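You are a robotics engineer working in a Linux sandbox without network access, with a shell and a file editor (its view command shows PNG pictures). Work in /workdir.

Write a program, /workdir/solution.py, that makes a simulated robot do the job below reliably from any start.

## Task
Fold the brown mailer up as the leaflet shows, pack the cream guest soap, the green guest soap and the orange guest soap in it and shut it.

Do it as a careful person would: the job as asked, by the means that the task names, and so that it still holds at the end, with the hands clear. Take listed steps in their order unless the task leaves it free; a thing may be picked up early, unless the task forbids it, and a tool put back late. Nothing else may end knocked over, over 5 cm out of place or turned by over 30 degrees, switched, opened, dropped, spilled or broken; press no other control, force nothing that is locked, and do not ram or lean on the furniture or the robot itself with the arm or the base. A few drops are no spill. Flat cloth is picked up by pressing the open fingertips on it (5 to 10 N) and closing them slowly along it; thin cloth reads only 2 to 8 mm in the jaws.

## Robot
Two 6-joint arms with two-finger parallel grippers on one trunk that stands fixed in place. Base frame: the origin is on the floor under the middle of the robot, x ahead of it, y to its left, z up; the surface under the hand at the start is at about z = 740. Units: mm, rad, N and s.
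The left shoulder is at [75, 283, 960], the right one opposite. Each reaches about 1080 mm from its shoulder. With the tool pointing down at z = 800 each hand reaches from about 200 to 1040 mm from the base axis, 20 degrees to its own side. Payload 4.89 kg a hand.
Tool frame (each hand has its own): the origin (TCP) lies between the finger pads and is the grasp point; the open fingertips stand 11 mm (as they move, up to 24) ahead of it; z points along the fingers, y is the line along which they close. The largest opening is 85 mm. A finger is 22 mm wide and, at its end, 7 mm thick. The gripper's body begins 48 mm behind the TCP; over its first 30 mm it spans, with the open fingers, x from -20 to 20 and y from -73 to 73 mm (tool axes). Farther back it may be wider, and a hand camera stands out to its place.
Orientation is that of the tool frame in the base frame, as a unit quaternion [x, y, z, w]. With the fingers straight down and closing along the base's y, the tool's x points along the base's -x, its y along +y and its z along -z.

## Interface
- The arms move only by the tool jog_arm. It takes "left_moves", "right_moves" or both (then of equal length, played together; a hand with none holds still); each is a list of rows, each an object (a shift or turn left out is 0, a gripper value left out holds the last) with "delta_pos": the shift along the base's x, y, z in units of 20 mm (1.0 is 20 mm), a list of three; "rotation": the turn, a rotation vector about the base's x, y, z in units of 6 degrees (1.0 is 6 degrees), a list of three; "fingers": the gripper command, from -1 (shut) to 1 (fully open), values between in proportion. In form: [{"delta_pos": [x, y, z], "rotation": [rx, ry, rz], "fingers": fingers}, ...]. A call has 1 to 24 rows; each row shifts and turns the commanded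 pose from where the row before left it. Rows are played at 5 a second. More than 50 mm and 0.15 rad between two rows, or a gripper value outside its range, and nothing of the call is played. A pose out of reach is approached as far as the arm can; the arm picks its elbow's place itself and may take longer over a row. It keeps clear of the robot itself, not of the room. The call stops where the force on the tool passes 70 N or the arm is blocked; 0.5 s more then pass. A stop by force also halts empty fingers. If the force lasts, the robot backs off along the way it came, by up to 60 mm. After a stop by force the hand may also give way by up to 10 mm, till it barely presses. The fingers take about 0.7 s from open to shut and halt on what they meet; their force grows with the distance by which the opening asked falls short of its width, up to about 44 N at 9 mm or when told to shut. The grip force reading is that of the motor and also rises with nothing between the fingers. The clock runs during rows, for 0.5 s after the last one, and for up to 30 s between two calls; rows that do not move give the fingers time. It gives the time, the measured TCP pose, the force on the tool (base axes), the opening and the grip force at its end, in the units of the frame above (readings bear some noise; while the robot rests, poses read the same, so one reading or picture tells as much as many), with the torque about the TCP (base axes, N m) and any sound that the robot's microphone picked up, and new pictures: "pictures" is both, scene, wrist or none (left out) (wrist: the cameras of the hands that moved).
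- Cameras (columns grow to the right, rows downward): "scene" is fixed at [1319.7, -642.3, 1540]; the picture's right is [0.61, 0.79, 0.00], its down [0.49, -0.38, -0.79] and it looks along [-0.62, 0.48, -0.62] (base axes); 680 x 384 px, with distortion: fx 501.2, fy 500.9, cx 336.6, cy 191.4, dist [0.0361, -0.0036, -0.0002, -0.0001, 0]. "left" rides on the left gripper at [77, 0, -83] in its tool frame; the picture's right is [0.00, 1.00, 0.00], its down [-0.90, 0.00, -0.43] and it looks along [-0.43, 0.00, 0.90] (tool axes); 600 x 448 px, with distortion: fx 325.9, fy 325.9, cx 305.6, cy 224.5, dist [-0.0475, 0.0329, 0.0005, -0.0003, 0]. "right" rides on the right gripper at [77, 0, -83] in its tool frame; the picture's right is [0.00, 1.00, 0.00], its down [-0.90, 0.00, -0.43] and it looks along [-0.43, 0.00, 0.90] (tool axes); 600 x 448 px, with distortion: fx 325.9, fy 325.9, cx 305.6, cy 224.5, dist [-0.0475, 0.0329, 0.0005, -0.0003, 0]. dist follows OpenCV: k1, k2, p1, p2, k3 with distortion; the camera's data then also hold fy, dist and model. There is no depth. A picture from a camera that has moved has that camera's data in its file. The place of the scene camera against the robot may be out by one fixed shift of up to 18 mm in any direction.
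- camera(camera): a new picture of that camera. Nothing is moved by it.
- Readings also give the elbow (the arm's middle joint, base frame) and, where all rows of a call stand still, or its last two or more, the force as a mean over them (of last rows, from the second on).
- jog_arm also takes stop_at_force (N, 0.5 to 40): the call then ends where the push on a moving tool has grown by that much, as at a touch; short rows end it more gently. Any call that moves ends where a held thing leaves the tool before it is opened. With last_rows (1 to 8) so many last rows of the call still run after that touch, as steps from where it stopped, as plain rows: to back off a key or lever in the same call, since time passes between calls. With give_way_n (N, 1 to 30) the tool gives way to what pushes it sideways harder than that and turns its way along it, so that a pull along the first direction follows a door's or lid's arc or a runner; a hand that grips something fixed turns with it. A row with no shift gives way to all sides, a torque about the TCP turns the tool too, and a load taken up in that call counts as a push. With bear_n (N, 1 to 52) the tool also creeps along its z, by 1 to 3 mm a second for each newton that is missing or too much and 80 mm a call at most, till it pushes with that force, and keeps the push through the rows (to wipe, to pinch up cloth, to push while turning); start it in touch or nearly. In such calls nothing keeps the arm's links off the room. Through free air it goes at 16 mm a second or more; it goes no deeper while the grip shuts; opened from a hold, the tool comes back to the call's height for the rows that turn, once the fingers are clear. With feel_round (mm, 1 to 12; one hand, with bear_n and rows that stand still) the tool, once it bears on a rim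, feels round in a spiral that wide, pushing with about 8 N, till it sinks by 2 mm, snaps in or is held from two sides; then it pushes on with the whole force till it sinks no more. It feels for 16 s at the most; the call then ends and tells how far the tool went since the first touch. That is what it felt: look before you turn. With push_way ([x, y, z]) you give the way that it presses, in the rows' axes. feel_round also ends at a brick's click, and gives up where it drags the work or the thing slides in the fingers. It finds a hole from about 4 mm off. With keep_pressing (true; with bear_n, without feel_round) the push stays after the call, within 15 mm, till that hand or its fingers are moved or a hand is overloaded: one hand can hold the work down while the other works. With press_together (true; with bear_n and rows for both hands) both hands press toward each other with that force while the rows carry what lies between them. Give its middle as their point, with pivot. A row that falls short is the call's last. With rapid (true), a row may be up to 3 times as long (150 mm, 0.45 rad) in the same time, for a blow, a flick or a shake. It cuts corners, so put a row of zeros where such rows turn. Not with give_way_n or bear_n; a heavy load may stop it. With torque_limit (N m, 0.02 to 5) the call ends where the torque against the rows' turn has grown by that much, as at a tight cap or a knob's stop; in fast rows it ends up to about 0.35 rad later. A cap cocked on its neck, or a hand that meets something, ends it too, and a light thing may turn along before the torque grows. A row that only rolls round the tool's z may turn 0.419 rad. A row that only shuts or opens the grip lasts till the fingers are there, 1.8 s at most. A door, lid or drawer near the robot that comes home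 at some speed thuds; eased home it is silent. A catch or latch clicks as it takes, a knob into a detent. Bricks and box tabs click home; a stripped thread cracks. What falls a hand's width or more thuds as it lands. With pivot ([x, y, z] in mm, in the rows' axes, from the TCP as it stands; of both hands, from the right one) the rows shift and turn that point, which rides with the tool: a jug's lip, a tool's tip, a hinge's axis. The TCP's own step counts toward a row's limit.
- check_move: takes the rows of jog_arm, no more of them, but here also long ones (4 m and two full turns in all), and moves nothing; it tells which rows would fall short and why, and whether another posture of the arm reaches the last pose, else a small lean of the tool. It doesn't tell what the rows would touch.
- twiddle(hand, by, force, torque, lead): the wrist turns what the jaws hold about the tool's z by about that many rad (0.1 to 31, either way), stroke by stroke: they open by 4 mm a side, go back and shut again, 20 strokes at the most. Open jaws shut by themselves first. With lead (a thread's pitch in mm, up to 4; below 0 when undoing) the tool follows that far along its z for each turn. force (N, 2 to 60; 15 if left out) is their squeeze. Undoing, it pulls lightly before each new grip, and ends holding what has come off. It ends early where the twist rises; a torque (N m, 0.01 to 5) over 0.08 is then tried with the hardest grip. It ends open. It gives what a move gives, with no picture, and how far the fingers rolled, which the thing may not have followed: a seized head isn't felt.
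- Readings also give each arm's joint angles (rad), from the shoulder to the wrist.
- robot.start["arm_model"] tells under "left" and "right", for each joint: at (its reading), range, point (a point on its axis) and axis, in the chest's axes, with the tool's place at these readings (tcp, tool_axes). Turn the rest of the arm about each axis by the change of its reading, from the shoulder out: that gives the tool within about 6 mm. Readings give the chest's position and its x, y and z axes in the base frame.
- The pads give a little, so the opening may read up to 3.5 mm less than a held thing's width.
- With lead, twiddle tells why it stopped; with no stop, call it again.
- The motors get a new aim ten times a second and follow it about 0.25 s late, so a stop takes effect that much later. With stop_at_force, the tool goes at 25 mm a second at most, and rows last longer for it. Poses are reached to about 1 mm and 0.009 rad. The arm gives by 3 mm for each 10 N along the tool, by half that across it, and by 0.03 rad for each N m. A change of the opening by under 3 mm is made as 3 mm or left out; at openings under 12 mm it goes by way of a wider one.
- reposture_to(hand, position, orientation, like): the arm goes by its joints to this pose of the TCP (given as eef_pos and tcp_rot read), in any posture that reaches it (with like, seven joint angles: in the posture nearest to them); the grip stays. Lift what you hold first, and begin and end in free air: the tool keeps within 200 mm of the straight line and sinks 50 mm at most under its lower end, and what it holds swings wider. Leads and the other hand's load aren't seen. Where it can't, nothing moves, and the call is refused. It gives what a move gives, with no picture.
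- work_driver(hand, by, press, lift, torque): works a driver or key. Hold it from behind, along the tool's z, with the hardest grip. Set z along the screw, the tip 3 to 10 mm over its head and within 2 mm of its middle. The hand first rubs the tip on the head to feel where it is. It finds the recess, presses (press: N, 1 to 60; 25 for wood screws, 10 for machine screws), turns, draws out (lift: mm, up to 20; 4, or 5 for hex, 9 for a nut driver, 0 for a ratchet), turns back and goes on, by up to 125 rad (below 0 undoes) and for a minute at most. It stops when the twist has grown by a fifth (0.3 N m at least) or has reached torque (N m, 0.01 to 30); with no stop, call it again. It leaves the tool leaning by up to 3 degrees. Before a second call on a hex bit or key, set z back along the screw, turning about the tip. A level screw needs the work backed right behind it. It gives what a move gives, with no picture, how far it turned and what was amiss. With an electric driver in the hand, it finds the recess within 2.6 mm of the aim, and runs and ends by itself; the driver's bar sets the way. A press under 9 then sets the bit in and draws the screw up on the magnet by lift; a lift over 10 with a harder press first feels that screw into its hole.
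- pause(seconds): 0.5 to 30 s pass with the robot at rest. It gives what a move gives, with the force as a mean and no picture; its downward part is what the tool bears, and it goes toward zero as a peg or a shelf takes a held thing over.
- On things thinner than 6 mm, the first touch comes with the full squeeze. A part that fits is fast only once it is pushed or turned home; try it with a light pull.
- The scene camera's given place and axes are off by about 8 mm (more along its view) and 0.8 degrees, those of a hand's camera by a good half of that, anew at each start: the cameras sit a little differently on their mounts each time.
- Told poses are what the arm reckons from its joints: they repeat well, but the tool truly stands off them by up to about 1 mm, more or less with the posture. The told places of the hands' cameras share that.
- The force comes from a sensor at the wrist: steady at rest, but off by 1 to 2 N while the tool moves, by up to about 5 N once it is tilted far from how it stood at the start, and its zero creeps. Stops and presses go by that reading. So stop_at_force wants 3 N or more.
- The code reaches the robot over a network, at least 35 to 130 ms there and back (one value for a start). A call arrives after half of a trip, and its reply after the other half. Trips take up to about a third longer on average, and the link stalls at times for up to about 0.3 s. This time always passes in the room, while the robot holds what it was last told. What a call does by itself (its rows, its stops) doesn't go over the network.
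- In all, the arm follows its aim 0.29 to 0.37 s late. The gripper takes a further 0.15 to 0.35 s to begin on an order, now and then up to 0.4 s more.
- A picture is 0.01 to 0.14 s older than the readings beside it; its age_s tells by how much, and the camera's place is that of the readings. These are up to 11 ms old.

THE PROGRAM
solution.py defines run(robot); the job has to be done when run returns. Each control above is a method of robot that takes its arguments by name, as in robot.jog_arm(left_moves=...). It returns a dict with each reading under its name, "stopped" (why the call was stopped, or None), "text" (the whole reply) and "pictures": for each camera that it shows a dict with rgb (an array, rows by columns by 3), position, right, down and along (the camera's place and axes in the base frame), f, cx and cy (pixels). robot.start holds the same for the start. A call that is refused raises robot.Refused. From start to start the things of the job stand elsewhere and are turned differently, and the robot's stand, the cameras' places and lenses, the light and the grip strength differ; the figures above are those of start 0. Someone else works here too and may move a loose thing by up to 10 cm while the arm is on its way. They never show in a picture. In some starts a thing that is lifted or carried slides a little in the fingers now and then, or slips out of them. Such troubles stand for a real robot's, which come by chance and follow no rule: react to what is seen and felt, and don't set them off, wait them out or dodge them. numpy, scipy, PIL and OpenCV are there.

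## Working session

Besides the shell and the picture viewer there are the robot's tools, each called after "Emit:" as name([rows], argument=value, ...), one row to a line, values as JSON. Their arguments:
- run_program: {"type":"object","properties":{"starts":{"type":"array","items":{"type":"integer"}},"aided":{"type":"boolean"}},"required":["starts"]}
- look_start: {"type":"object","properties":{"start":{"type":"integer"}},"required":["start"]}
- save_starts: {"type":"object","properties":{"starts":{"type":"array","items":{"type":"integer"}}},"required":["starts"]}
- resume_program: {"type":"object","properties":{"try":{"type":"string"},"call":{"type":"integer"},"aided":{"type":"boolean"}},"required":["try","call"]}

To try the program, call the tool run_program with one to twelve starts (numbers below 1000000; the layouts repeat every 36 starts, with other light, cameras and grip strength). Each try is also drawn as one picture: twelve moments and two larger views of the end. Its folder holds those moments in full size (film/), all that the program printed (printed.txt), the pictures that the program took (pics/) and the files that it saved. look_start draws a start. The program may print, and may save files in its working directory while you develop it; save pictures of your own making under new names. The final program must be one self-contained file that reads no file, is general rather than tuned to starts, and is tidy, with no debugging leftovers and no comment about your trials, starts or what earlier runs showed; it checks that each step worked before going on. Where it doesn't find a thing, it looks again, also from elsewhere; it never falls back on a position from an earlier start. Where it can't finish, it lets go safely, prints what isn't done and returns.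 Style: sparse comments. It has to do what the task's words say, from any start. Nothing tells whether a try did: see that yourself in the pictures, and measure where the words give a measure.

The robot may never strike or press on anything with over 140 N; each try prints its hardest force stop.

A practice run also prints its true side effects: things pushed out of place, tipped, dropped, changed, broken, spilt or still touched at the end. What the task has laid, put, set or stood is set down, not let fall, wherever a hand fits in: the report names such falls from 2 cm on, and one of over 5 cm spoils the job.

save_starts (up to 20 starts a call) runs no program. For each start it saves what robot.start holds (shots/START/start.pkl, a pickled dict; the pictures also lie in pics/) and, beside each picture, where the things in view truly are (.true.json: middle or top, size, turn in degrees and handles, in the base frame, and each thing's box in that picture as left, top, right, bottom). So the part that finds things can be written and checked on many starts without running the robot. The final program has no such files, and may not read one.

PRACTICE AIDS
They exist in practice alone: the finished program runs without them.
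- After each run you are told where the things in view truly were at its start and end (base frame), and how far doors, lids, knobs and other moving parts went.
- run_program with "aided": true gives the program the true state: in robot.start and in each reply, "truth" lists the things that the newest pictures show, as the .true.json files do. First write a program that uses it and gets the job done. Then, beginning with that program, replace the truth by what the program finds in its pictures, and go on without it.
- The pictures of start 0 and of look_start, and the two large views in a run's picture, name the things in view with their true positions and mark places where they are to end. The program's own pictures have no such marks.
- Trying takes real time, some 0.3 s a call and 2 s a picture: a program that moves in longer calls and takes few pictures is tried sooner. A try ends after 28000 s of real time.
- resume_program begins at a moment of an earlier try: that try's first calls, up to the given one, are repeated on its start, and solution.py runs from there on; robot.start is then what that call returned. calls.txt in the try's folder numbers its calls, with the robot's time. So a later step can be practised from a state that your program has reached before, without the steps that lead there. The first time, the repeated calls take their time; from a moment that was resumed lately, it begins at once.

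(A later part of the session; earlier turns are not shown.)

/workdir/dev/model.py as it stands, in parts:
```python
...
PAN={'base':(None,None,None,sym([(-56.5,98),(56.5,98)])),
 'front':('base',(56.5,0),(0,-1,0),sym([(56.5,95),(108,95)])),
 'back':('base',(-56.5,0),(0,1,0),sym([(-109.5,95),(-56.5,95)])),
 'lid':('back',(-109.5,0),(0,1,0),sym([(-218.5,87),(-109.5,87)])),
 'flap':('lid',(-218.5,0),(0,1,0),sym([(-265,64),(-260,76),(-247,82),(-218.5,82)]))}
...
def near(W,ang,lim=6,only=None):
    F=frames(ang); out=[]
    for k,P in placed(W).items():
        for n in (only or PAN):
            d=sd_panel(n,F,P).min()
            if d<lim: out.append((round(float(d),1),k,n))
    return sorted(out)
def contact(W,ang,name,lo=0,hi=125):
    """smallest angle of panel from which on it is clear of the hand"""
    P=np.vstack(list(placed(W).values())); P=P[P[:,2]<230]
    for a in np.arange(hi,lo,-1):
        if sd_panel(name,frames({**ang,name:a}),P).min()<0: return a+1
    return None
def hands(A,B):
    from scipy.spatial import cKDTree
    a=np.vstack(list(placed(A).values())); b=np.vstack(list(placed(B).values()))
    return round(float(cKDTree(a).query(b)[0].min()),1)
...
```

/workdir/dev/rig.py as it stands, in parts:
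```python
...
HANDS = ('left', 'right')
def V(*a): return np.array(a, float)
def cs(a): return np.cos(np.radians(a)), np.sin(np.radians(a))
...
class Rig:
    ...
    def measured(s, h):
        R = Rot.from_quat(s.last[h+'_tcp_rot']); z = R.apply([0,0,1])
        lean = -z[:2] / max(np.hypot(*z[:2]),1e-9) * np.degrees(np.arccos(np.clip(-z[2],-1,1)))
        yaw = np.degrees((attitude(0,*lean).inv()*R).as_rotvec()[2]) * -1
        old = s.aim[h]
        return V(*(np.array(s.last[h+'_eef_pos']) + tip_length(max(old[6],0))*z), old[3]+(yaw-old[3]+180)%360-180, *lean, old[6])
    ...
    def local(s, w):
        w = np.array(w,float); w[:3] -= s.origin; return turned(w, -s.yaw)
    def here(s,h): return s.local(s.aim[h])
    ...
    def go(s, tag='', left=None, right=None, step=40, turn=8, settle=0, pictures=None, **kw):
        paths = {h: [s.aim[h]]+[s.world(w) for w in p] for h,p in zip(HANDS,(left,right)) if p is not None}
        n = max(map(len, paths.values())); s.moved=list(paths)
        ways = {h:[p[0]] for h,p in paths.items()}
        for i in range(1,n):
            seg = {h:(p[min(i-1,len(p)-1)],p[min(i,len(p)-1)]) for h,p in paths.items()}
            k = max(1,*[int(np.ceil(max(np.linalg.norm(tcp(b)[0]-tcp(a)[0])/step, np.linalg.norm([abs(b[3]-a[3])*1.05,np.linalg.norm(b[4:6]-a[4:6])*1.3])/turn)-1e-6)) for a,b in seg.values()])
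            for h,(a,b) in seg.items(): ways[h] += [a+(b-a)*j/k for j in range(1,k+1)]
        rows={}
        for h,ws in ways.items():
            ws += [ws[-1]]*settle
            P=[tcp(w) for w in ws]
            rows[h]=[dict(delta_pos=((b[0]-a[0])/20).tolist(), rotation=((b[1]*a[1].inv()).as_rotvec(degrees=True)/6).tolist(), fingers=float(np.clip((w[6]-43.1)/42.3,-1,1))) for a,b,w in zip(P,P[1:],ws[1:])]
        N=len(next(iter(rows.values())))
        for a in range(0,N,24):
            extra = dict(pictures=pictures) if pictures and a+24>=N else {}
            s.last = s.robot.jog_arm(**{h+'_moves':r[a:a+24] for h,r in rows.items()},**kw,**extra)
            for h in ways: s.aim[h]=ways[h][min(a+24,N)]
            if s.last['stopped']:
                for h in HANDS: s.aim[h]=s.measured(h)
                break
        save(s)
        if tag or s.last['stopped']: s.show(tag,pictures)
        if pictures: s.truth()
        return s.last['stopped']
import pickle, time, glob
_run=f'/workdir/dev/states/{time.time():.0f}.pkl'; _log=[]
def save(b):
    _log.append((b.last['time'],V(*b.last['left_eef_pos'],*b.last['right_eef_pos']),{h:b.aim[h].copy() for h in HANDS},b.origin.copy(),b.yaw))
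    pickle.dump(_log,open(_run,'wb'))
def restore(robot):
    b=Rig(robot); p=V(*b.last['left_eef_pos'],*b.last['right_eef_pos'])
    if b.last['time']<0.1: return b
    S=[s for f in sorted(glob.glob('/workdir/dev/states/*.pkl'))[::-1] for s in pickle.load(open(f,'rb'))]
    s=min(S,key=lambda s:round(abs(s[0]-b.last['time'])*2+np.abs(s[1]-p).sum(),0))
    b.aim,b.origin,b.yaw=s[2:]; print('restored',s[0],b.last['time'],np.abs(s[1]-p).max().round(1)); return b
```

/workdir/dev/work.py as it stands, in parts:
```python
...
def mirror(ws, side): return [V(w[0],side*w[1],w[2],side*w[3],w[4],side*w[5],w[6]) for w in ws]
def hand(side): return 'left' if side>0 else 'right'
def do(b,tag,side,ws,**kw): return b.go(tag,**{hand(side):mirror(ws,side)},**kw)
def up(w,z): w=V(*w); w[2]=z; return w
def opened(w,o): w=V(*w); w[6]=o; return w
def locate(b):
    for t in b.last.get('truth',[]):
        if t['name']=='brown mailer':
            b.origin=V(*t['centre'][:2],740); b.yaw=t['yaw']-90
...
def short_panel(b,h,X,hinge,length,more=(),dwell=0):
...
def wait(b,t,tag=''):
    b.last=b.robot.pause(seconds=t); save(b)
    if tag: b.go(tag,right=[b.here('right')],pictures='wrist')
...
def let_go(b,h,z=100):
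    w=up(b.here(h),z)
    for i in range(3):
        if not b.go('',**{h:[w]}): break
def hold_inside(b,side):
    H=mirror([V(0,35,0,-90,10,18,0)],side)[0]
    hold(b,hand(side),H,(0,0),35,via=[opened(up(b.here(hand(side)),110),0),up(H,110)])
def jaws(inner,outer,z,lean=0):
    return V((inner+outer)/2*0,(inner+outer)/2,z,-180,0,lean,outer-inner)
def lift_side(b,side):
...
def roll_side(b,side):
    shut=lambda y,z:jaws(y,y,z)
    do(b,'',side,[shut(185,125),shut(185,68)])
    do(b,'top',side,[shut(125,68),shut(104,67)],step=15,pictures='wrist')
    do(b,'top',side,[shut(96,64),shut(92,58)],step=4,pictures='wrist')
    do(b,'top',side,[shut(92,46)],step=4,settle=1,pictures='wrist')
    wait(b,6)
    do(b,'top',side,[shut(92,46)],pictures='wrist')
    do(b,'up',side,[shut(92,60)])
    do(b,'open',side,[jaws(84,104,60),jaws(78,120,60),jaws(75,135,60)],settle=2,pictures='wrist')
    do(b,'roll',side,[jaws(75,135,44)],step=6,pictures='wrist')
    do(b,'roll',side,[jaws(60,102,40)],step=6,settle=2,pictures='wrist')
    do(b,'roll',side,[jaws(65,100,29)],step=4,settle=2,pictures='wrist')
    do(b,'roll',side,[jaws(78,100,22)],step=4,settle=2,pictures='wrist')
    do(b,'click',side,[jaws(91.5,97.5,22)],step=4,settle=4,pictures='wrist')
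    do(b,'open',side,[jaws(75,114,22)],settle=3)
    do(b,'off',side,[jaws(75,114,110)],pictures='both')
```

```bash
cd /workdir; ls runs/034_start33/pics | tail -12 | tr '\n' ' '; tail -6 runs/034_start33/calls.txt | tr '\n' ';'; python3 - <<'E'
from PIL import Image
import glob
f=sorted(glob.glob('/workdir/runs/034_start33/pics/*left.png'))
im=Image.new('RGB',(1200,448))
im.paste(Image.open(f[-2]),(0,0)); im.paste(Image.open(f[-1]),(600,0)); im.save('/workdir/v/m.png')
E
```

```text
141_left.json 141_left.png 142_left.json 142_left.png 143_left.json 143_left.png 144_left.json 144_left.png 146_left.json 146_left.png 146_scene.json 146_scene.png 103 278.2 s jog_arm;104 280.7 s jog_arm;105 282.5 s jog_arm;106 284.4 s jog_arm;107 286.0 s jog_arm;108 287.3 s jog_arm;
```

View /workdir/v/m.png

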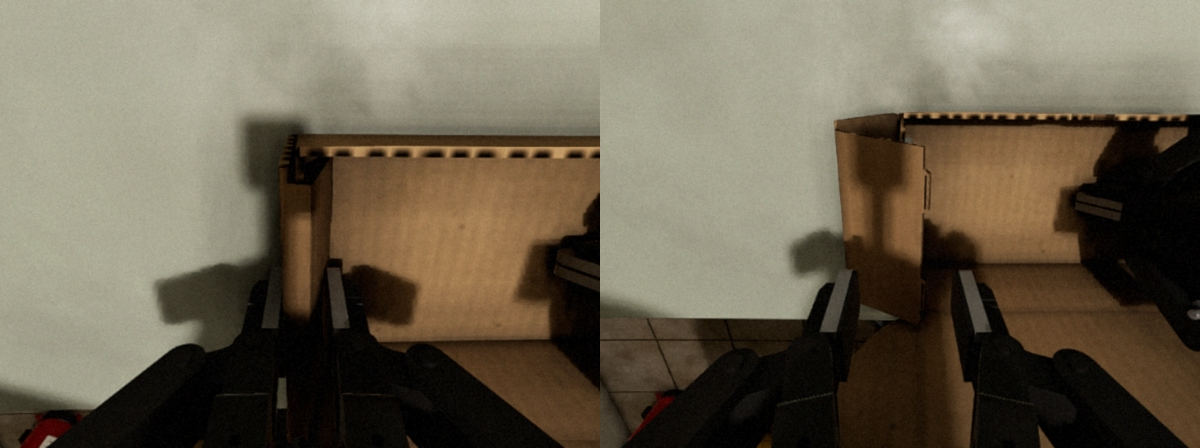

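```bash
cd /workdir; cat > solution.py <<'E'
import sys; sys.path.insert(0,'/workdir/dev')
from work import *
def run(robot):
    b=restore(robot); side=1
    print(b.last['text'][:900])
    def d(t,ws,**k):
        do(b,t,side,ws,pictures='wrist',**k); print(b.last['left_gripper_force'])
    d('shut',[jaws(94.5,94.5,22)],settle=4)
    d('up',[jaws(94.5,94.5,27)],settle=2)
    d('open',[jaws(78,100,22)],settle=3)
    d('low',[jaws(78,100,11)],settle=1)
    d('shut',[jaws(94.5,94.5,11)],settle=4)
    print(b.last['text'][:900])
    d('down',[jaws(94.5,94.5,4)],settle=2)
    d('open',[jaws(75,114,14)],settle=3)
E
```

```text
(no output)
```

Emit:
resume_program(try="034_start33", call=106, aided=true)

```text
start 33: the program ran to its end; ended at 296 s after 7 calls; force stops 0; side effects: parcel is still touched; picture: runs/035_start33/film.png
truly, at the start (base frame, mm): brown mailer middle [892.0, -267.0, 741.0], turned 89.0 degrees; cream guest soap middle [958.0, 118.0, 755.0], turned 77.0 degrees; brown mailer inside top [888.0, -267.0, 743.0], turned 89.0 degrees; green guest soap middle [886.0, 137.0, 755.0], turned 72.0 degrees; orange guest soap middle [815.0, 156.0, 755.0], turned 76.0 degrees; brown mailer tuck flap middle [650.0, -264.0, 741.0], turned to -0.0 degrees (shut 90.0, open 0.0); brown mailer lid middle [728.0, -265.0, 741.0], turned to -0.0 degrees (shut 90.0, open 0.0); brown mailer left lid wing middle [725.0, -372.0, 741.0], turned to 0.0 degrees (shut 90.0, open 0.0); guest soap tray middle [886.0, 137.0, 746.0], turned 75.0 degrees; brown mailer right lid wing middle [728.0, -159.0, 741.0], turned to 0.0 degrees (shut 90.0, open 0.0); brown mailer back wall middle [809.0, -266.0, 741.0], turned to -0.0 degrees (shut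 90.0, open 0.0); brown mailer left back ear middle [809.0, -386.0, 741.0], turned to 0.0 degrees (shut 90.0, open 0.0); brown mailer right back ear middle [812.0, -147.0, 741.0], turned to 0.0 degrees (shut 90.0, open 0.0)
truly, at the end (base frame, mm): brown mailer middle [577.0, -66.0, 741.0], turned 90.0 degrees; cream guest soap middle [958.0, 118.0, 755.0], turned 77.0 degrees; brown mailer inside top [573.0, -66.0, 743.0], turned 90.0 degrees; green guest soap middle [886.0, 137.0, 755.0], turned 72.0 degrees; orange guest soap middle [815.0, 156.0, 755.0], turned 76.0 degrees; brown mailer right inner wall middle [577.0, 26.0, 770.0], turned to 102.4 degrees (shut 90.0, open 0.0); brown mailer right outer wall middle [577.0, 33.0, 768.0], turned to 89.6 degrees (shut 90.0, open 0.0); brown mailer right wall top middle [577.0, 30.0, 795.0], turned to 76.6 degrees (shut 90.0, open 0.0); brown mailer right front ear middle [611.0, 30.0, 769.0], turned to 89.5 degrees (shut 90.0, open 0.0); brown mailer left front ear middle [612.0, -163.0, 769.0], turned to 85.0 degrees (shut 90.0, open 0.0); brown mailer left back ear middle [543.0, -161.0, 769.0], turned to 90.0 degrees (shut 90.0, open 0.0); brown mailer front wall middle [636.0, -66.0, 768.0], turned to 84.1 degrees (shut 90.0, open 0.0); brown mailer back wall middle [518.0, -66.0, 768.0], turned to 84.4 degrees (shut 90.0, open 0.0); brown mailer left outer wall middle [577.0, -191.0, 742.0], turned to 0.2 degrees (shut 90.0, open 0.0); brown mailer right lid wing middle [510.0, 40.0, 850.0], turned to -0.6 degrees (shut 90.0, open 0.0); brown mailer lid middle [511.0, -66.0, 849.0], turned to 0.9 degrees (shut 90.0, open 0.0)
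truly, parts that move: brown mailer tuck flap turns from 90 (shut) to 0 (open) degrees: -0 at the start, -0 to -0 on the way, -0 at the end; brown mailer lid turns from 90 (shut) to 0 (open) degrees: -0 at the start, -0 to 0.9 on the way, 0.9 at the end; brown mailer left lid wing turns from 90 (shut) to 0 (open) degrees: 0 at the start, 0 to 0 on the way, 0 at the end; brown mailer right lid wing turns from 90 (shut) to 0 (open) degrees: 0 at the start, -0.7 to 0 on the way, -0.6 at the end; brown mailer back wall turns from 90 (shut) to 0 (open) degrees: -0 at the start, -0 to 84.6 on the way, 84.4 at the end; brown mailer left back ear turns from 90 (shut) to 0 (open) degrees: 0 at the start, 0 to 90 on the way, 90 at the end; brown mailer right back ear turns from 90 (shut) to 0 (open) degrees: 0 at the start, 0 to 118.1 on the way, 89.5 at the end; brown mailer left front ear turns from 90 (shut) to 0 (open) degrees: 85 at the start, 85 to 85 on the way, 85 at the end
restored 284.4 284.4 0.2
time: 284.4
left_eef_pos: [575.3, 27.5, 788.2]
left_tcp_rot: [1.0, 0.002, 0.001, 0.007]
left_force: [-0.9, -0.7, 4.8]
left_mean force: [-0.6, -1.98, 4.0]
left_ft_torque: [-0.51, 0.12, -0.02]
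left_grip_width: 14.8
left_gripper_force: 25.1
left_joint angles: [0.438, 0.632, 0.0, 1.71, 2.351, 1.559, -2.7]
left_elbow: [285.0, 307.0, 1303.0]
right_eef_pos: [580.7, -108.5, 768.1]
right_tcp_rot: [-0.696, 0.696, 0.169, 0.052]
right_force: [-1.3, -2.0, 34.1]
right_mean force: [-1.48, -1.96, 34.44]
right_ft_torque: [-0.19, 0.1, 0.02]
right_grip_width: 0.0
right_gripper_force: 24.9
right_joint angles: [0.178, 0.613, 0.0, 1.838, 2.339, 1.232, -1.41]
right_elbow: [299.0, -369.9, 1308.0]
left joints allow a turn about the tool's z of: [0.349, -5.76]
chest position: [-1.0, -0.0, 959.9]
chest axes: [[1.0, 0.0, 0.0008], [0.0, 1.0, -0.0001], [-0.0008, 0.0001, 1.0]]
shut t=286 L(-0.7,92.4,24.2) F(-1,-1,4) w14.3      L.wall top=75 L.inner=96 L.outer=89 L.backE=89 L.frontE=89 R.frontE=85 R.backE=90 front=84 back=84 @577,-66,741,0
23.5
up t=288 L(-0.7,94.4,25.2) F(1,2,-8) w9.2      L.wall top=71 L.inner=109 @577,-66,741,0
30.5
open t=290 L(-0.3,88.4,22.8) F(-1,2,2) w21.6      L.wall top=74 L.inner=105 @577,-66,741,0
1.1
low t=291 L(-0.4,88.6,11.2) F(0,1,1) w21.3      L.inner=104 L.wall top=76 @577,-66,741,0
0.4
shut t=293 L(-0.6,94.5,12.1) F(-1,4,4) w9.2       @577,-66,741,0
34.3
time: 292.6
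left_eef_pos: [575.4, 29.4, 776.1]
left_tcp_rot: [1.0, 0.002, 0.0, -0.002]
left_force: [-0.7, 3.7, 3.6]
left_mean force: [-1.51, 3.94, 1.96]
left_ft_torque: [-0.06, 0.71, -0.05]
left_grip_width: 9.2
left_gripper_force: 34.3
left_joint angles: [0.442, 0.654, 0.0, 1.709, 2.361, 1.574, -2.698]
left_elbow: [291.0, 303.0, 1297.0]
right_eef_pos: [580.8, -108.4, 768.1]
right_tcp_rot: [-0.696, 0.697, 0.168, 0.053]
right_force: [-1.3, -2.2, 34.9]
right_mean force: [-1.35, -2.06, 34.4]
right_ft_torque: [-0.19, 0.1, 0.02]
right_grip_width: 0.0
right_gripper_force: 25.2
right_joint angles: [0.178, 0.613, 0.0, 1.838, 2.34, 1.232, -1.41]
right_elbow: [299.0, -369.9, 1308.0]
left joints allow a turn about the tool's z of: [0.349, -5.76]
chest position: [-0.9, 0.1, 959.9]
chest axes: [[1.0, 0.0, 0.0007], [0.0, 1.0, -0.0001], [-0.0007, 0.0001, 1.0]]
down t=294 L(-0.6,94.5,12.0) F(-6,6,18) w9.2       @577,-66,741,0
35.3
open t=296 L(-0.3,93.7,14.8) F(1,0,0) w38.1       @577,-66,741,0
0.1
```

```bash
cd /workdir
python3 - <<'E'
s=open('dev/work.py').read()
s=s.replace("""    do(b,'roll',side,[jaws(78,100,22)],step=4,settle=2,pictures='wrist')
    do(b,'click',side,[jaws(91.5,97.5,22)],step=4,settle=4,pictures='wrist')
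    do(b,'open',side,[jaws(75,114,22)],settle=3)
    do(b,'off',side,[jaws(75,114,110)],pictures='both')
""","""    do(b,'roll',side,[jaws(76,100,20),jaws(76,100,13)],step=4,settle=2,pictures='wrist')
    do(b,'click',side,[shut(94.5,13)],step=4,settle=4,pictures='wrist'); print(b.last['text'][-330:])
    do(b,'click',side,[shut(94.5,19)],step=3,settle=2,pictures='wrist')
    do(b,'open',side,[jaws(75,114,14)],settle=3)
    do(b,'off',side,[jaws(75,114,110)],pictures='both')
""")
s=s.replace("    do(b,'top',side,[shut(92,46)],pictures='wrist')\n","")
open('dev/work.py','w').write(s)
E
cat > solution.py <<'E'
import sys; sys.path.insert(0,'/workdir/dev')
from work import *
def run(robot):
    b=restore(robot)
    b.go('',left=[jaws(75,114,110)])
    b.go('',right=[up(b.here('right'),110),(0,-230,110,90,0,0,0)])
    hold_inside(b,1); lift_side(b,-1); roll_side(b,-1)
    b.go('',left=[up(b.here('left'),110),(0,200,150,-90,0,0,0)],pictures='both')
E
```

```text
(no output)
```

Emit:
resume_program(try="035_start33", call=113, aided=true)

```text
start 33: the program ran to its end; ended at 379 s after 36 calls; force stops 0; side effects: none; picture: runs/036_start33/film.png
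truly, at the start (base frame, mm): brown mailer middle [892.0, -267.0, 741.0], turned 89.0 degrees; cream guest soap middle [958.0, 118.0, 755.0], turned 77.0 degrees; brown mailer inside top [888.0, -267.0, 743.0], turned 89.0 degrees; green guest soap middle [886.0, 137.0, 755.0], turned 72.0 degrees; orange guest soap middle [815.0, 156.0, 755.0], turned 76.0 degrees; brown mailer tuck flap middle [650.0, -264.0, 741.0], turned to -0.0 degrees (shut 90.0, open 0.0); brown mailer lid middle [728.0, -265.0, 741.0], turned to -0.0 degrees (shut 90.0, open 0.0); brown mailer left lid wing middle [725.0, -372.0, 741.0], turned to 0.0 degrees (shut 90.0, open 0.0); guest soap tray middle [886.0, 137.0, 746.0], turned 75.0 degrees; brown mailer right lid wing middle [728.0, -159.0, 741.0], turned to 0.0 degrees (shut 90.0, open 0.0); brown mailer back wall middle [809.0, -266.0, 741.0], turned to -0.0 degrees (shut 90.0, open 0.0); brown mailer left back ear middle [809.0, -386.0, 741.0], turned to 0.0 degrees (shut 90.0, open 0.0); brown mailer right back ear middle [812.0, -147.0, 741.0], turned to 0.0 degrees (shut 90.0, open 0.0)
truly, at the end (base frame, mm): brown mailer middle [577.0, -65.0, 741.0], turned 90.0 degrees; cream guest soap middle [958.0, 118.0, 755.0], turned 77.0 degrees; brown mailer inside top [573.0, -65.0, 743.0], turned 90.0 degrees; green guest soap middle [886.0, 137.0, 755.0], turned 72.0 degrees; orange guest soap middle [815.0, 156.0, 755.0], turned 76.0 degrees; brown mailer left lid wing middle [512.0, -171.0, 850.0], turned to 0.2 degrees (shut 90.0, open 0.0); brown mailer left wall top middle [577.0, -160.0, 795.0], turned to 74.5 degrees (shut 90.0, open 0.0); brown mailer left inner wall middle [577.0, -156.0, 770.0], turned to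 104.4 degrees (shut 90.0, open 0.0); brown mailer left outer wall middle [577.0, -163.0, 768.0], turned to 89.7 degrees (shut 90.0, open 0.0); brown mailer left front ear middle [611.0, -160.0, 769.0], turned to 89.5 degrees (shut 90.0, open 0.0); brown mailer lid middle [512.0, -64.0, 849.0], turned to 0.4 degrees (shut 90.0, open 0.0); brown mailer tuck flap middle [517.0, -64.0, 925.0], turned to 25.6 degrees (shut 90.0, open 0.0); brown mailer right lid wing middle [513.0, 42.0, 850.0], turned to -0.6 degrees (shut 90.0, open 0.0); brown mailer back wall middle [519.0, -64.0, 768.0], turned to 85.3 degrees (shut 90.0, open 0.0); brown mailer front wall middle [636.0, -65.0, 768.0], turned to 84.9 degrees (shut 90.0, open 0.0); brown mailer right wall top middle [578.0, 31.0, 795.0], turned to 76.7 degrees (shut 90.0, open 0.0)
truly, parts that move: brown mailer tuck flap turns from 90 (shut) to 0 (open) degrees: -0 at the start, -0 to 25.6 on the way, 25.6 at the end; brown mailer lid turns from 90 (shut) to 0 (open) degrees: -0 at the start, -0 to 0.9 on the way, 0.4 at the end; brown mailer left lid wing turns from 90 (shut) to 0 (open) degrees: 0 at the start, 0 to 0.2 on the way, 0.2 at the end; brown mailer right lid wing turns from 90 (shut) to 0 (open) degrees: 0 at the start, -0.7 to 0 on the way, -0.6 at the end; brown mailer back wall turns from 90 (shut) to 0 (open) degrees: -0 at the start, -0 to 85.4 on the way, 85.3 at the end; brown mailer left back ear turns from 90 (shut) to 0 (open) degrees: 0 at the start, 0 to 95.4 on the way, 90.1 at the end; brown mailer right back ear turns from 90 (shut) to 0 (open) degrees: 0 at the start, 0 to 89.5 on the way, 89.5 at the end; brown mailer right wall top turns from 90 (shut) to 0 (open) degrees: 76.6 at the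 start, 71.2 to 76.7 on the way, 76.7 at the end
) F(-7,2,35) w0.0  
in t=310 R(-0.7,-220.4,0.2) F(-1,-20,5) w0.0  
lift t=312 R(-0.3,-212.0,28.3) F(-2,-18,8) w0.0  
in t=315 R(-0.6,-219.7,0.2) F(-1,-14,3) w0.0  
l2 t=318 R(-0.7,-156.0,41.2) F(0,-2,0) w0.0      R.inner=95 L.inner=102 L.outer=90 R.wall top=12 L.wall top=77 L.frontE=90 R.outer=6 front=84 back=84 R.frontE=85 R.backE=90 @576,-65,741,0
    R.inner=54 R.wall top=1 R.outer=1 @577,-65,741,0
pinch t=332 R(0.4,-158.0,27.6) F(0,-3,0) w2.8      R.inner=83 R.wall top=6 @577,-65,741,0
raise t=334 R(0.1,-139.3,69.5) F(2,-1,-3) w2.8      R.inner=42 R.wall top=1 R.outer=47 @577,-65,741,0
raise t=336 R(0.3,-97.2,86.0) F(3,-6,-4) w2.8      R.inner=2 R.wall top=-1 R.outer=91 R.backE=94 @577,-65,741,0
open t=344 R(-0.3,-104.6,81.2) F(-0,0,-0) w50.1  
off t=346 R(-0.3,-119.1,124.3) F(-0,0,-1) w50.1      R.inner=26 R.wall top=1 R.outer=51 @577,-65,741,0
top t=349 R(-0.2,-103.3,66.5) F(0,-1,1) w0.0      R.inner=35 R.wall top=3 R.outer=89 R.frontE=89 @577,-66,741,0
top t=351 R(-0.2,-93.2,61.6) F(-3,-6,10) w0.0      R.wall top=29 R.inner=55 R.outer=92 R.frontE=109 @577,-65,741,0
top t=352 R(0.1,-90.4,55.4) F(-6,0,24) w0.0      R.wall top=88 R.inner=28 R.frontE=93 L.backE=90 @577,-66,741,0
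up t=360 R(-0.1,-91.4,59.2) F(-0,-1,1) w0.0  
open t=362 R(0.4,-104.4,59.4) F(-1,0,0) w59.6      R.wall top=63 R.inner=35 R.outer=83 R.frontE=88 @577,-66,741,0
roll t=363 R(-0.2,-103.9,44.7) F(-0,0,3) w59.6      R.wall top=68 R.inner=56 @577,-66,741,0
roll t=365 R(-0.1,-80.5,39.8) F(1,-0,0) w42.0      R.wall top=72 R.inner=47 R.outer=88 @577,-66,741,0
roll t=367 R(-0.1,-82.7,29.6) F(-1,-2,3) w34.4      R.wall top=82 R.inner=53 R.outer=90 R.frontE=90 @577,-66,741,0
roll t=369 R(1.2,-88.3,19.2) F(-1,-0,-1) w23.5 stopped in row 5 (right hand): the held thing left the tool; the commanded pose      R.inner=66 R.wall top=93 @578,-65,742,0
click t=371 R(0.8,-94.6,18.6) F(-0,-2,10) w9.2      R.inner=109 R.wall top=71 @577,-65,741,0
, 0.01]
right_grip_width: 9.2
right_gripper_force: 21.8
right_joint angles: [0.234, 0.527, 0.0, 1.927, 2.459, 1.574, -2.906]
right_elbow: [266.0, -364.0, 1327.1]
right joints allow a turn about the tool's z of: [5.934, 0.0]
chest position: [-0.4, -0.0, 960.0]
chest axes: [[1.0, 0.0, 0.0003], [0.0, 1.0, 0.0], [-0.0003, 0.0, 1.0]]
click t=373 R(0.3,-94.5,19.4) F(0,-2,-1) w9.2       @577,-65,742,0
open t=375 R(0.1,-94.4,14.6) F(-0,0,-0) w38.4  
off t=376 R(-0.4,-94.5,110.5) F(0,0,-1) w38.4      R.wall top=74 R.inner=104 @577,-65,741,0
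    flap=26 @577,-65,741,0
```

```bash
cd /workdir
tail -1 runs/036_start33/calls.txt; python3 - <<'E'
from PIL import Image
import glob
im=Image.new('RGB',(1280,448))
im.paste(Image.open(sorted(glob.glob('/workdir/runs/036_start33/pics/*left.png'))[-1]),(0,0)); im.paste(Image.open(sorted(glob.glob('/workdir/runs/036_start33/pics/*scene.png'))[-1]),(600,0)); im.save('/workdir/v/m.png')
E
```

```text
149 378.8 s jog_arm
```

View /workdir/v/m.png

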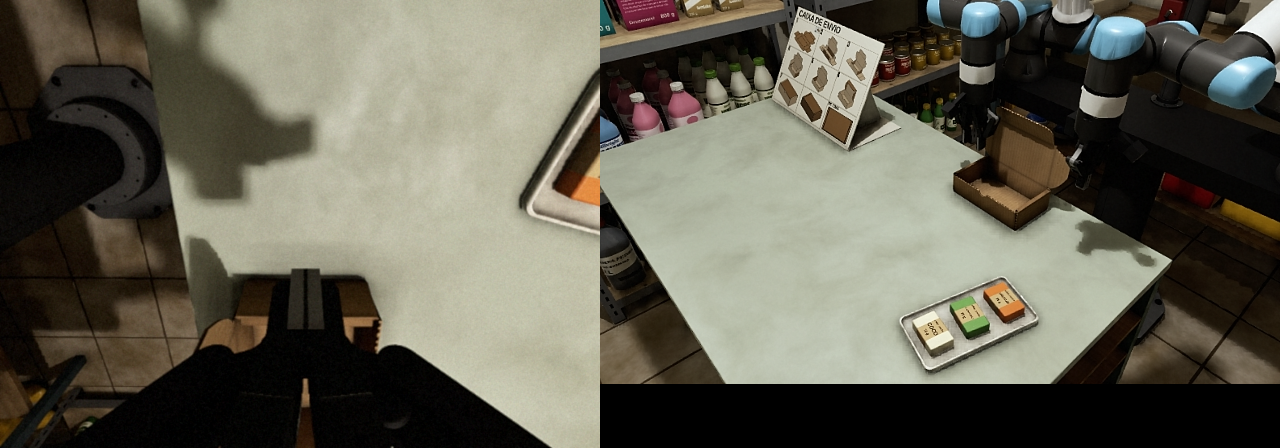

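```bash
cd /workdir; cat >> dev/work.py <<'E'
def wing_path():
    out=[]
    for a,r,off,lx,ly in [(-10,34,18,0,32),(20,34,12,0,32),(50,34,11,8,30),(80,34,12,15,25),(110,33,12,20,20),(135,32,13,24,16),(160,31,10,25,14)]:
        c,s=cs(a); out.append(V(-65.5+r*s-off*c,87+r*c+off*s,115,-150,lx,ly,0))
    return out
def grab_flap(b,side):
    G=lambda x,z,w:V(x,0,z,-90,0,0,w)
    do(b,'',side,[opened(up(mirror([b.here(hand(side))],side)[0],235),70),G(-60,235,70),G(-60,183,70)])
    do(b,'pinch',side,[G(-63,183,30),G(-67,183,0)],settle=4)
    do(b,'down',side,[G(-67,179.5,0)],settle=1,pictures='wrist')
def drop_flap(b,side):
    G=lambda x,z,w:V(x,0,z,-90,0,0,w)
    do(b,'',side,[G(-67,183,0)]); do(b,'',side,[G(-62,183,60)],settle=3)
    do(b,'off',side,[G(-62,235,60),V(-110,200,235,-120,0,20,0)])
def wing(b,side):
    ws=wing_path()
    do(b,'',side,[ws[0]+V(0,70,30,0,0,0,0),ws[0]])
    do(b,'wing',side,ws[1:4],step=15,pictures='wrist')
    do(b,'wing',side,ws[4:],step=15,pictures='wrist')
    wait(b,7)
    do(b,'wing',side,[ws[-2],ws[-3],ws[-4]+V(0,40,0,0,0,0,0),ws[-4]+V(0,100,40,0,0,0,0)],step=20,pictures='wrist')
def on_flap(psi,f,d=36,y=-10,lean=0):
    c,s=cs(psi); cf,sf=cs(psi-f)
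    x,z=-61+109*c+d*cf-1.5*sf,54.3+109*s+d*sf+1.5*cf
    return V(x-7*np.clip(sf*1.5,-1,1),y,z-1.5*abs(sf),90,lean,0,0)
def shut_lid(b):
    H=V(0,102,55,-90,0,20,76)
    b.go('',left=[H+V(0,60,80,0,0,0,0),H+V(0,0,12,0,0,0,0)])
    b.go('hold',left=[H+V(0,0,-16,0,0,0,0)],step=8,settle=1)
    b.go('',right=[(-100,-150,235,90,0,0,0),(-110,-10,235,90,-10,0,0),on_flap(100,25,36,lean=-10)+V(-10,0,0,0,0,0,0)])
    b.go('lid',right=[on_flap(*w) for w in [(80,45),(60,50),(45,60)]],step=20,pictures='wrist')
    b.go('lid',right=[on_flap(*w,lean=10) for w in [(38,80),(32,95)]],step=10,pictures='wrist')
    b.go('lid',right=[on_flap(*w,lean=10) for w in [(26,103),(21,104)]],step=6,pictures='wrist')
    w=b.here('right')
    b.go('off',right=[w+V(30,0,0,0,0,0,0),(70,-10,125,90,0,0,0)],pictures='wrist')
    b.go('press',right=[(30,-10,120,90,0,0,0),(32,-10,80,90,0,0,0),(35,-10,62,90,0,0,0)],step=8,pictures='wrist')
    b.go('press',right=[(35,-10,50,90,0,0,0)],step=4,settle=2,pictures='wrist')
    wait(b,8)
    b.go('off',right=[(35,-10,150,90,0,0,0)],pictures='wrist')
    let_go(b,'left',150)
    wait(b,10); b.go('end',right=[(35,-60,170,90,0,0,0)],pictures='both')
E
cat > /tmp/a.py <<'E'
import sys; sys.path.insert(0,'dev')
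from model import *
from work import *
box=dict(front=85,back=86,flap=4,lid=0)
for s in 'LR': box.update({'fe'+s:90,'be'+s:90,'out'+s:90,'top'+s:77,'in'+s:102})
G=mirror([V(-67,0,180,-90,0,0,3)],-1)[0]
for W in wing_path():
    c=contact(W,box,'wingL',-30,178)
    print(W,c,near(W,{**box,'wingL':c or 0},8,[k for k in PAN if k!='wingL'])[:2],hands(W,G))
H=V(0,102,55,-90,0,20,76)
for psi,f,l in [(94,25,-10),(80,45,0),(60,50,0),(45,60,0),(38,80,10),(32,95,10),(26,103,10),(21,104,10)]:
    A={**box,'wingL':95,'wingR':95,'lid':94-psi,'flap':f}; W=on_flap(psi,f,lean=l)
    print(W,near(W,A,8)[:3],hands(W,H),near(H,A,8,['lid','wingL','flap'])[:1])
E
python3 /tmp/a.py
```

```text
[ -89.1  117.4  115.  -150.     0.    32.     0. ] -7 [] 91.5
[ -65.1  123.1  115.  -150.     0.    32.     0. ] 25 [] 97.5
[ -46.5  117.3  115.  -150.     8.    30.     0. ] 49 [] 95.9
[ -34.1  104.7  115.  -150.    15.    25.     0. ] 78 [] 85.1
[ -30.4   87.   115.  -150.    20.    20.     0. ] 111 [] 73.5
[ -33.7   73.6  115.  -150.    24.    16.     0. ] 134 [] 61.7
[ -45.5   61.3  115.  -150.    25.    14.     0. ] 165 [(7.0, 'pad-', 'lid')] 43.9
[-64.1 -10.  195.8  90.  -10.    0.    0. ] [(1.7, 'pad-', 'flap'), (3.8, 'back-', 'flap'), (6.8, 'pad+', 'flap')] 116.3 [(6.5, 'pad-', 'wingL')]
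[-19.5 -10.  182.7  90.    0.    0.    0. ] [(1.1, 'pad-', 'flap'), (3.2, 'pad+', 'flap'), (5.4, 'back-', 'flap')] 102.6 [(5.2, 'pad-', 'wingL')]
[ 26.9 -10.  156.2  90.    0.    0.    0. ] [(-0.5, 'pad-', 'flap'), (0.1, 'pad+', 'flap'), (6.7, 'back-', 'flap')] 98.4 [(4.4, 'pad-', 'wingL')]
[ 54.  -10.  123.1  90.    0.    0.    0. ] [(-0.9, 'pad+', 'flap'), (0.1, 'pad-', 'flap'), (5.8, 'back+', 'flap')] 95.5 [(4.0, 'pad-', 'wingL')]
[ 59.7 -10.   97.4  90.   10.    0.    0. ] [(1.4, 'pad+', 'flap'), (3.3, 'pad-', 'flap'), (6.2, 'back+', 'flap')] 97.1 [(3.8, 'pad-', 'wingL')]
[ 56.1 -10.   79.3  90.   10.    0.    0. ] [(0.5, 'pad+', 'flap'), (3.1, 'back+', 'flap'), (4.9, 'pad-', 'flap')] 91.2 [(3.7, 'pad-', 'wingL')]
[ 53.5 -10.   65.9  90.   10.    0.    0. ] [(-0.3, 'back+', 'flap'), (-0.2, 'pad+', 'flap'), (5.7, 'pad-', 'flap')] 88.9 [(3.5, 'pad-', 'wingL')]
[ 53.6 -10.   56.3  90.   10.    0.    0. ] [(-1.3, 'back+', 'flap'), (-0.4, 'pad+', 'flap'), (3.4, 'back+', 'lid')] 88.1 [(3.4, 'pad-', 'wingL')]
```

```bash
cd /workdir; python3 - <<'E'
s=open('dev/rig.py').read()
s=s.replace("""            if s.last['stopped']:
                for h in HANDS: s.aim[h]=s.measured(h)
                break
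""","""            if s.last['stopped']:
                old=dict(s.aim)
                for h in HANDS: s.aim[h]=s.measured(h)
                if 'left the tool' in s.last['stopped']:
                    k=a+int(s.last['stopped'].split('row ')[1].split()[0])
                    print('  (slip stop, resuming)')
                    rest={h:[s.local(w) for w in (ways[h][min(k,N):] if h in ways else [old[h]])] for h in HANDS}
                    return s.go(tag,**rest,step=step,turn=turn,pictures=pictures,**kw)
                break
""")
open('dev/rig.py','w').write(s)
s=open('dev/work.py').read()
s=s.replace("(160,31,10,25,14)","(155,31,10,25,14)")
open('dev/work.py','w').write(s)
E
cat > solution.py <<'E'
import sys; sys.path.insert(0,'/workdir/dev')
from work import *
def run(robot):
    b=restore(robot); locate(b)
    b.go('',right=[(-50,-220,150,150,0,-20,0)])
    grab_flap(b,1); wing(b,-1); drop_flap(b,1)
    grab_flap(b,-1); wing(b,1); drop_flap(b,-1)
    locate(b); shut_lid(b)
E
```

```text
(no output)
```

Emit:
resume_program(try="036_start33", call=149, aided=true)

```text
start 33: the program ran to its end; ended at 484 s after 38 calls; force stops 0; side effects: none; picture: runs/037_start33/film.png
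truly, at the start (base frame, mm): brown mailer middle [892.0, -267.0, 741.0], turned 89.0 degrees; cream guest soap middle [958.0, 118.0, 755.0], turned 77.0 degrees; brown mailer inside top [888.0, -267.0, 743.0], turned 89.0 degrees; green guest soap middle [886.0, 137.0, 755.0], turned 72.0 degrees; orange guest soap middle [815.0, 156.0, 755.0], turned 76.0 degrees; brown mailer tuck flap middle [650.0, -264.0, 741.0], turned to -0.0 degrees (shut 90.0, open 0.0); brown mailer lid middle [728.0, -265.0, 741.0], turned to -0.0 degrees (shut 90.0, open 0.0); brown mailer left lid wing middle [725.0, -372.0, 741.0], turned to 0.0 degrees (shut 90.0, open 0.0); guest soap tray middle [886.0, 137.0, 746.0], turned 75.0 degrees; brown mailer right lid wing middle [728.0, -159.0, 741.0], turned to 0.0 degrees (shut 90.0, open 0.0); brown mailer back wall middle [809.0, -266.0, 741.0], turned to -0.0 degrees (shut 90.0, open 0.0); brown mailer left back ear middle [809.0, -386.0, 741.0], turned to 0.0 degrees (shut 90.0, open 0.0); brown mailer right back ear middle [812.0, -147.0, 741.0], turned to 0.0 degrees (shut 90.0, open 0.0)
truly, at the end (base frame, mm): brown mailer middle [625.0, -66.0, 741.0], turned 87.0 degrees; cream guest soap middle [958.0, 118.0, 755.0], turned 77.0 degrees; brown mailer inside top [621.0, -65.0, 743.0], turned 87.0 degrees; green guest soap middle [886.0, 137.0, 755.0], turned 72.0 degrees; orange guest soap middle [815.0, 156.0, 755.0], turned 76.0 degrees; brown mailer tuck flap middle [682.0, -68.0, 861.0], turned to 26.9 degrees (shut 90.0, open 0.0); brown mailer right lid wing middle [630.0, 17.0, 811.0], turned to 102.1 degrees (shut 90.0, open 0.0); brown mailer right wall top middle [629.0, 30.0, 795.0], turned to 80.6 degrees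 (shut 90.0, open 0.0); brown mailer left lid wing middle [623.0, -149.0, 811.0], turned to 102.0 degrees (shut 90.0, open 0.0); brown mailer lid middle [615.0, -65.0, 826.0], turned to 53.6 degrees (shut 90.0, open 0.0); brown mailer right inner wall middle [629.0, 26.0, 770.0], turned to 98.5 degrees (shut 90.0, open 0.0); brown mailer right outer wall middle [629.0, 33.0, 768.0], turned to 89.5 degrees (shut 90.0, open 0.0); brown mailer right front ear middle [661.0, 28.0, 767.0], turned to 89.5 degrees (shut 90.0, open 0.0); brown mailer left wall top middle [620.0, -161.0, 795.0], turned to 79.0 degrees (shut 90.0, open 0.0); brown mailer left inner wall middle [620.0, -157.0, 770.0], turned to 100.0 degrees (shut 90.0, open 0.0); brown mailer left outer wall middle [620.0, -164.0, 768.0], turned to 89.6 degrees (shut 90.0, open 0.0)
truly, parts that move: brown mailer tuck flap turns from 90 (shut) to 0 (open) degrees: -0 at the start, -0 to 77.4 on the way, 26.9 at the end; brown mailer lid turns from 90 (shut) to 0 (open) degrees: -0 at the start, -1.5 to 87.3 on the way, 53.6 at the end; brown mailer left lid wing turns from 90 (shut) to 0 (open) degrees: 0 at the start, 0 to 172 on the way, 102 at the end; brown mailer right lid wing turns from 90 (shut) to 0 (open) degrees: 0 at the start, -0.6 to 172 on the way, 102.1 at the end; brown mailer back wall turns from 90 (shut) to 0 (open) degrees: -0 at the start, -0 to 91.4 on the way, 91.4 at the end; brown mailer left back ear turns from 90 (shut) to 0 (open) degrees: 0 at the start, 0 to 111.4 on the way, 89.5 at the end; brown mailer right back ear turns from 90 (shut) to 0 (open) degrees: 0 at the start, 0 to 89.7 on the way, 89.7 at the end; brown mailer right inner wall turns from 90 (shut) to 0 (open)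 degrees: 102.4 at the start, 98.5 to 102.4 on the way, 98.5 at the end
restored 378.8 378.8 0.2
pinch t=385 L(-66.7,-0.5,181.2) F(-0,0,0) w2.8  
down t=387 L(-66.6,-0.3,177.8) F(-0,0,0) w2.8      flap=16 back=85 R.wall top=75 L.wall top=77 R.backE=90 R.outer=90 L.backE=90 R.inner=104 @610,-64,752,0
wing t=390 R(-34.7,-104.7,116.2) F(-3,-4,1) w0.0      flap=21 R.wing=62 R.frontE=90 @625,-59,761,1
wing t=392 R(-42.4,-63.6,115.9) F(3,-2,0) w0.0      flap=17 R.wing=172 front=85 @609,-63,753,0
wing t=402 R(-34.4,-204.1,155.4) F(1,0,-0) w0.0      R.wing=102 @609,-64,751,0
off t=407 L(-109.8,199.6,233.5) F(-1,0,0) w0.0  
pinch t=413 R(-68.2,0.3,185.2) F(-1,-0,2) w2.8  
down t=414 R(-68.9,0.2,185.0) F(-3,-1,9) w2.8      flap=20 L.inner=102 @615,-64,754,0
wing t=419 L(-33.6,104.9,113.2) F(-5,4,0) w0.0      flap=24 L.wing=68 L.outer=90 L.frontE=90 @632,-69,760,-2
wing t=420 L(-41.2,63.3,113.7) F(2,4,1) w0.0      L.wing=172 @628,-65,761,0
wing t=430 L(-33.0,204.2,153.5) F(-2,0,-0) w0.0      L.wing=102 @627,-64,759,0
off t=435 R(-111.0,-199.6,236.3) F(0,0,0) w0.0  
hold t=441 L(1.8,100.6,51.7) F(-4,-0,32) w79.5  heard: click, click
lid t=447 R(52.8,-9.5,125.7) F(0,2,2) w0.0      L.wall top=80 flap=51 L.inner=99 lid=46 front=88 back=91 R.wall top=78 @628,-64,741,0
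lid t=448 R(57.4,-10.8,83.6) F(7,0,4) w0.0      flap=77 lid=69 @628,-64,741,-1
lid t=450 R(57.3,-13.3,62.2) F(12,-6,5) w0.0      flap=72 front=90 lid=83 @624,-65,741,-3
off t=452 R(69.4,-10.6,125.7) F(-0,0,0) w0.0      flap=40 lid=51 back=90 @624,-65,741,-3
press t=457 R(34.4,-10.1,62.8) F(0,-0,1) w0.0      lid=84 flap=38 @624,-65,741,-3
press t=459 R(34.3,-10.0,58.1) F(-1,-2,16) w0.0      lid=87 flap=20 @624,-65,741,-3
off t=469 R(33.9,-9.8,150.6) F(0,0,-1) w0.0      flap=27 lid=54 back=91 @625,-65,741,-3
  (slip stop, resuming)
end t=484 R(33.6,-59.8,171.2) F(0,1,-0) w0.0      R.inner=100 @625,-66,741,-3
```

```bash
cd /workdir
cat > /tmp/a.py <<'E'
import json,numpy as np
for i in range(36):
    T={}
    for c in ('scene','left','right'):
        for t in json.load(open(f'shots/{i}/pics/000_{c}.true.json'))['things']: T[t['name']]=t
    m=T['brown mailer']['centre']; S=[T[c+' guest soap'] for c in ('cream','green','orange') if c+' guest soap' in T]
    print(i,m[:2],round(T['brown mailer']['yaw']-90),[(round(s['centre'][0]),round(s['centre'][1]),round(s['yaw']),round(np.hypot(s['centre'][0]-60,s['centre'][1]-420))) for s in S])
E
python3 /tmp/a.py | tr -d '()[],' | sed 's/\.0//g'
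```

```text
0 790 -60 0 724 289 100 677 651 279 95 608 578 268 99 540
1 740 -60 0 869 247 45 827 819 301 40 768 769 355 44 712
2 890 -160 0 783 165 -26 767 818 230 -31 781 852 296 -27 802
3 790 -60 0 869 333 122 814 805 295 117 755 741 258 121 700
4 840 -260 0 813 47 -34 840 856 107 -39 855 899 168 -35 876
5 740 -60 0 680 243 -1 645 685 317 -6 633 689 391 -2 630
6 790 -210 0 911 125 39 901 867 184 34 841 823 243 38 783
7 790 -110 0 725 332 139 671 675 277 134 631 624 223 138 597
8 890 -210 0 917 259 -179 872 915 185 176 887 914 111 180 908
9 740 -110 0 840 192 22 813 814 261 17 771 788 330 21 734
10 740 -110 0 672 354 149 616 631 292 144 585 591 230 148 564
11 790 -160 0 751 158 -75 739 824 174 -80 803 896 191 -76 867
12 840 -260 0 730 105 -87 740 804 106 -92 808 878 107 -88 876
13 740 -110 0 709 342 -132 654 762 291 -137 714 815 239 -133 776
14 790 -210 0 622 70 -27 662 658 135 -32 662 694 200 -28 671
15 840 -110 0 855 263 -94 810 929 255 -99 885 1003 247 -95 959
16 790 -210 0 847 78 72 858 778 104 67 784 708 129 71 710
17 790 -210 0 720 221 142 689 673 165 137 664 625 108 141 645
18 790 -210 0 692 150 -77 687 765 164 -82 750 837 178 -78 814
19 840 -110 0 918 351 165 861 897 280 160 849 875 209 164 842
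20 890 -210 0 715 141 -62 712 781 173 -67 762 848 206 -63 817
21 790 -110 0 712 364 162 654 687 295 157 639 661 225 161 632
22 740 -60 0 708 251 -21 670 737 319 -26 684 766 387 -22 707
23 840 -110 0 869 274 -130 822 924 225 -135 886 979 175 -131 951
24 790 -110 0 766 222 -23 733 798 289 -28 750 829 356 -24 772
25 740 -110 0 586 216 -39 564 635 272 -44 594 683 328 -40 630
26 743 -217 0 567 140 -71 579 637 161 -76 632 708 183 -72 690
27 790 -60 0 664 227 -5 634 673 301 -10 624 682 374 -6 624
28 790 -260 0 746 133 -79 744 819 144 -84 808 892 156 -80 873
29 790 -60 0 661 299 -111 613 730 270 -116 687 798 242 -112 759
30 890 -210 0 836 92 -25 842 869 158 -30 850 903 224 -26 865
31 840 -110 0 681 353 -139 625 728 296 -144 679 775 239 -140 738
32 840 -210 0 695 147 -70 691 765 170 -75 748 835 194 -71 807
33 892 -267 -1 958 118 77 947 886 137 72 873 815 156 76 800
34 890 -110 0 945 216 25 908 916 284 20 867 887 352 24 830
35 790 -60 0 810 281 -118 763 874 244 -123 833 938 207 -119 903
```

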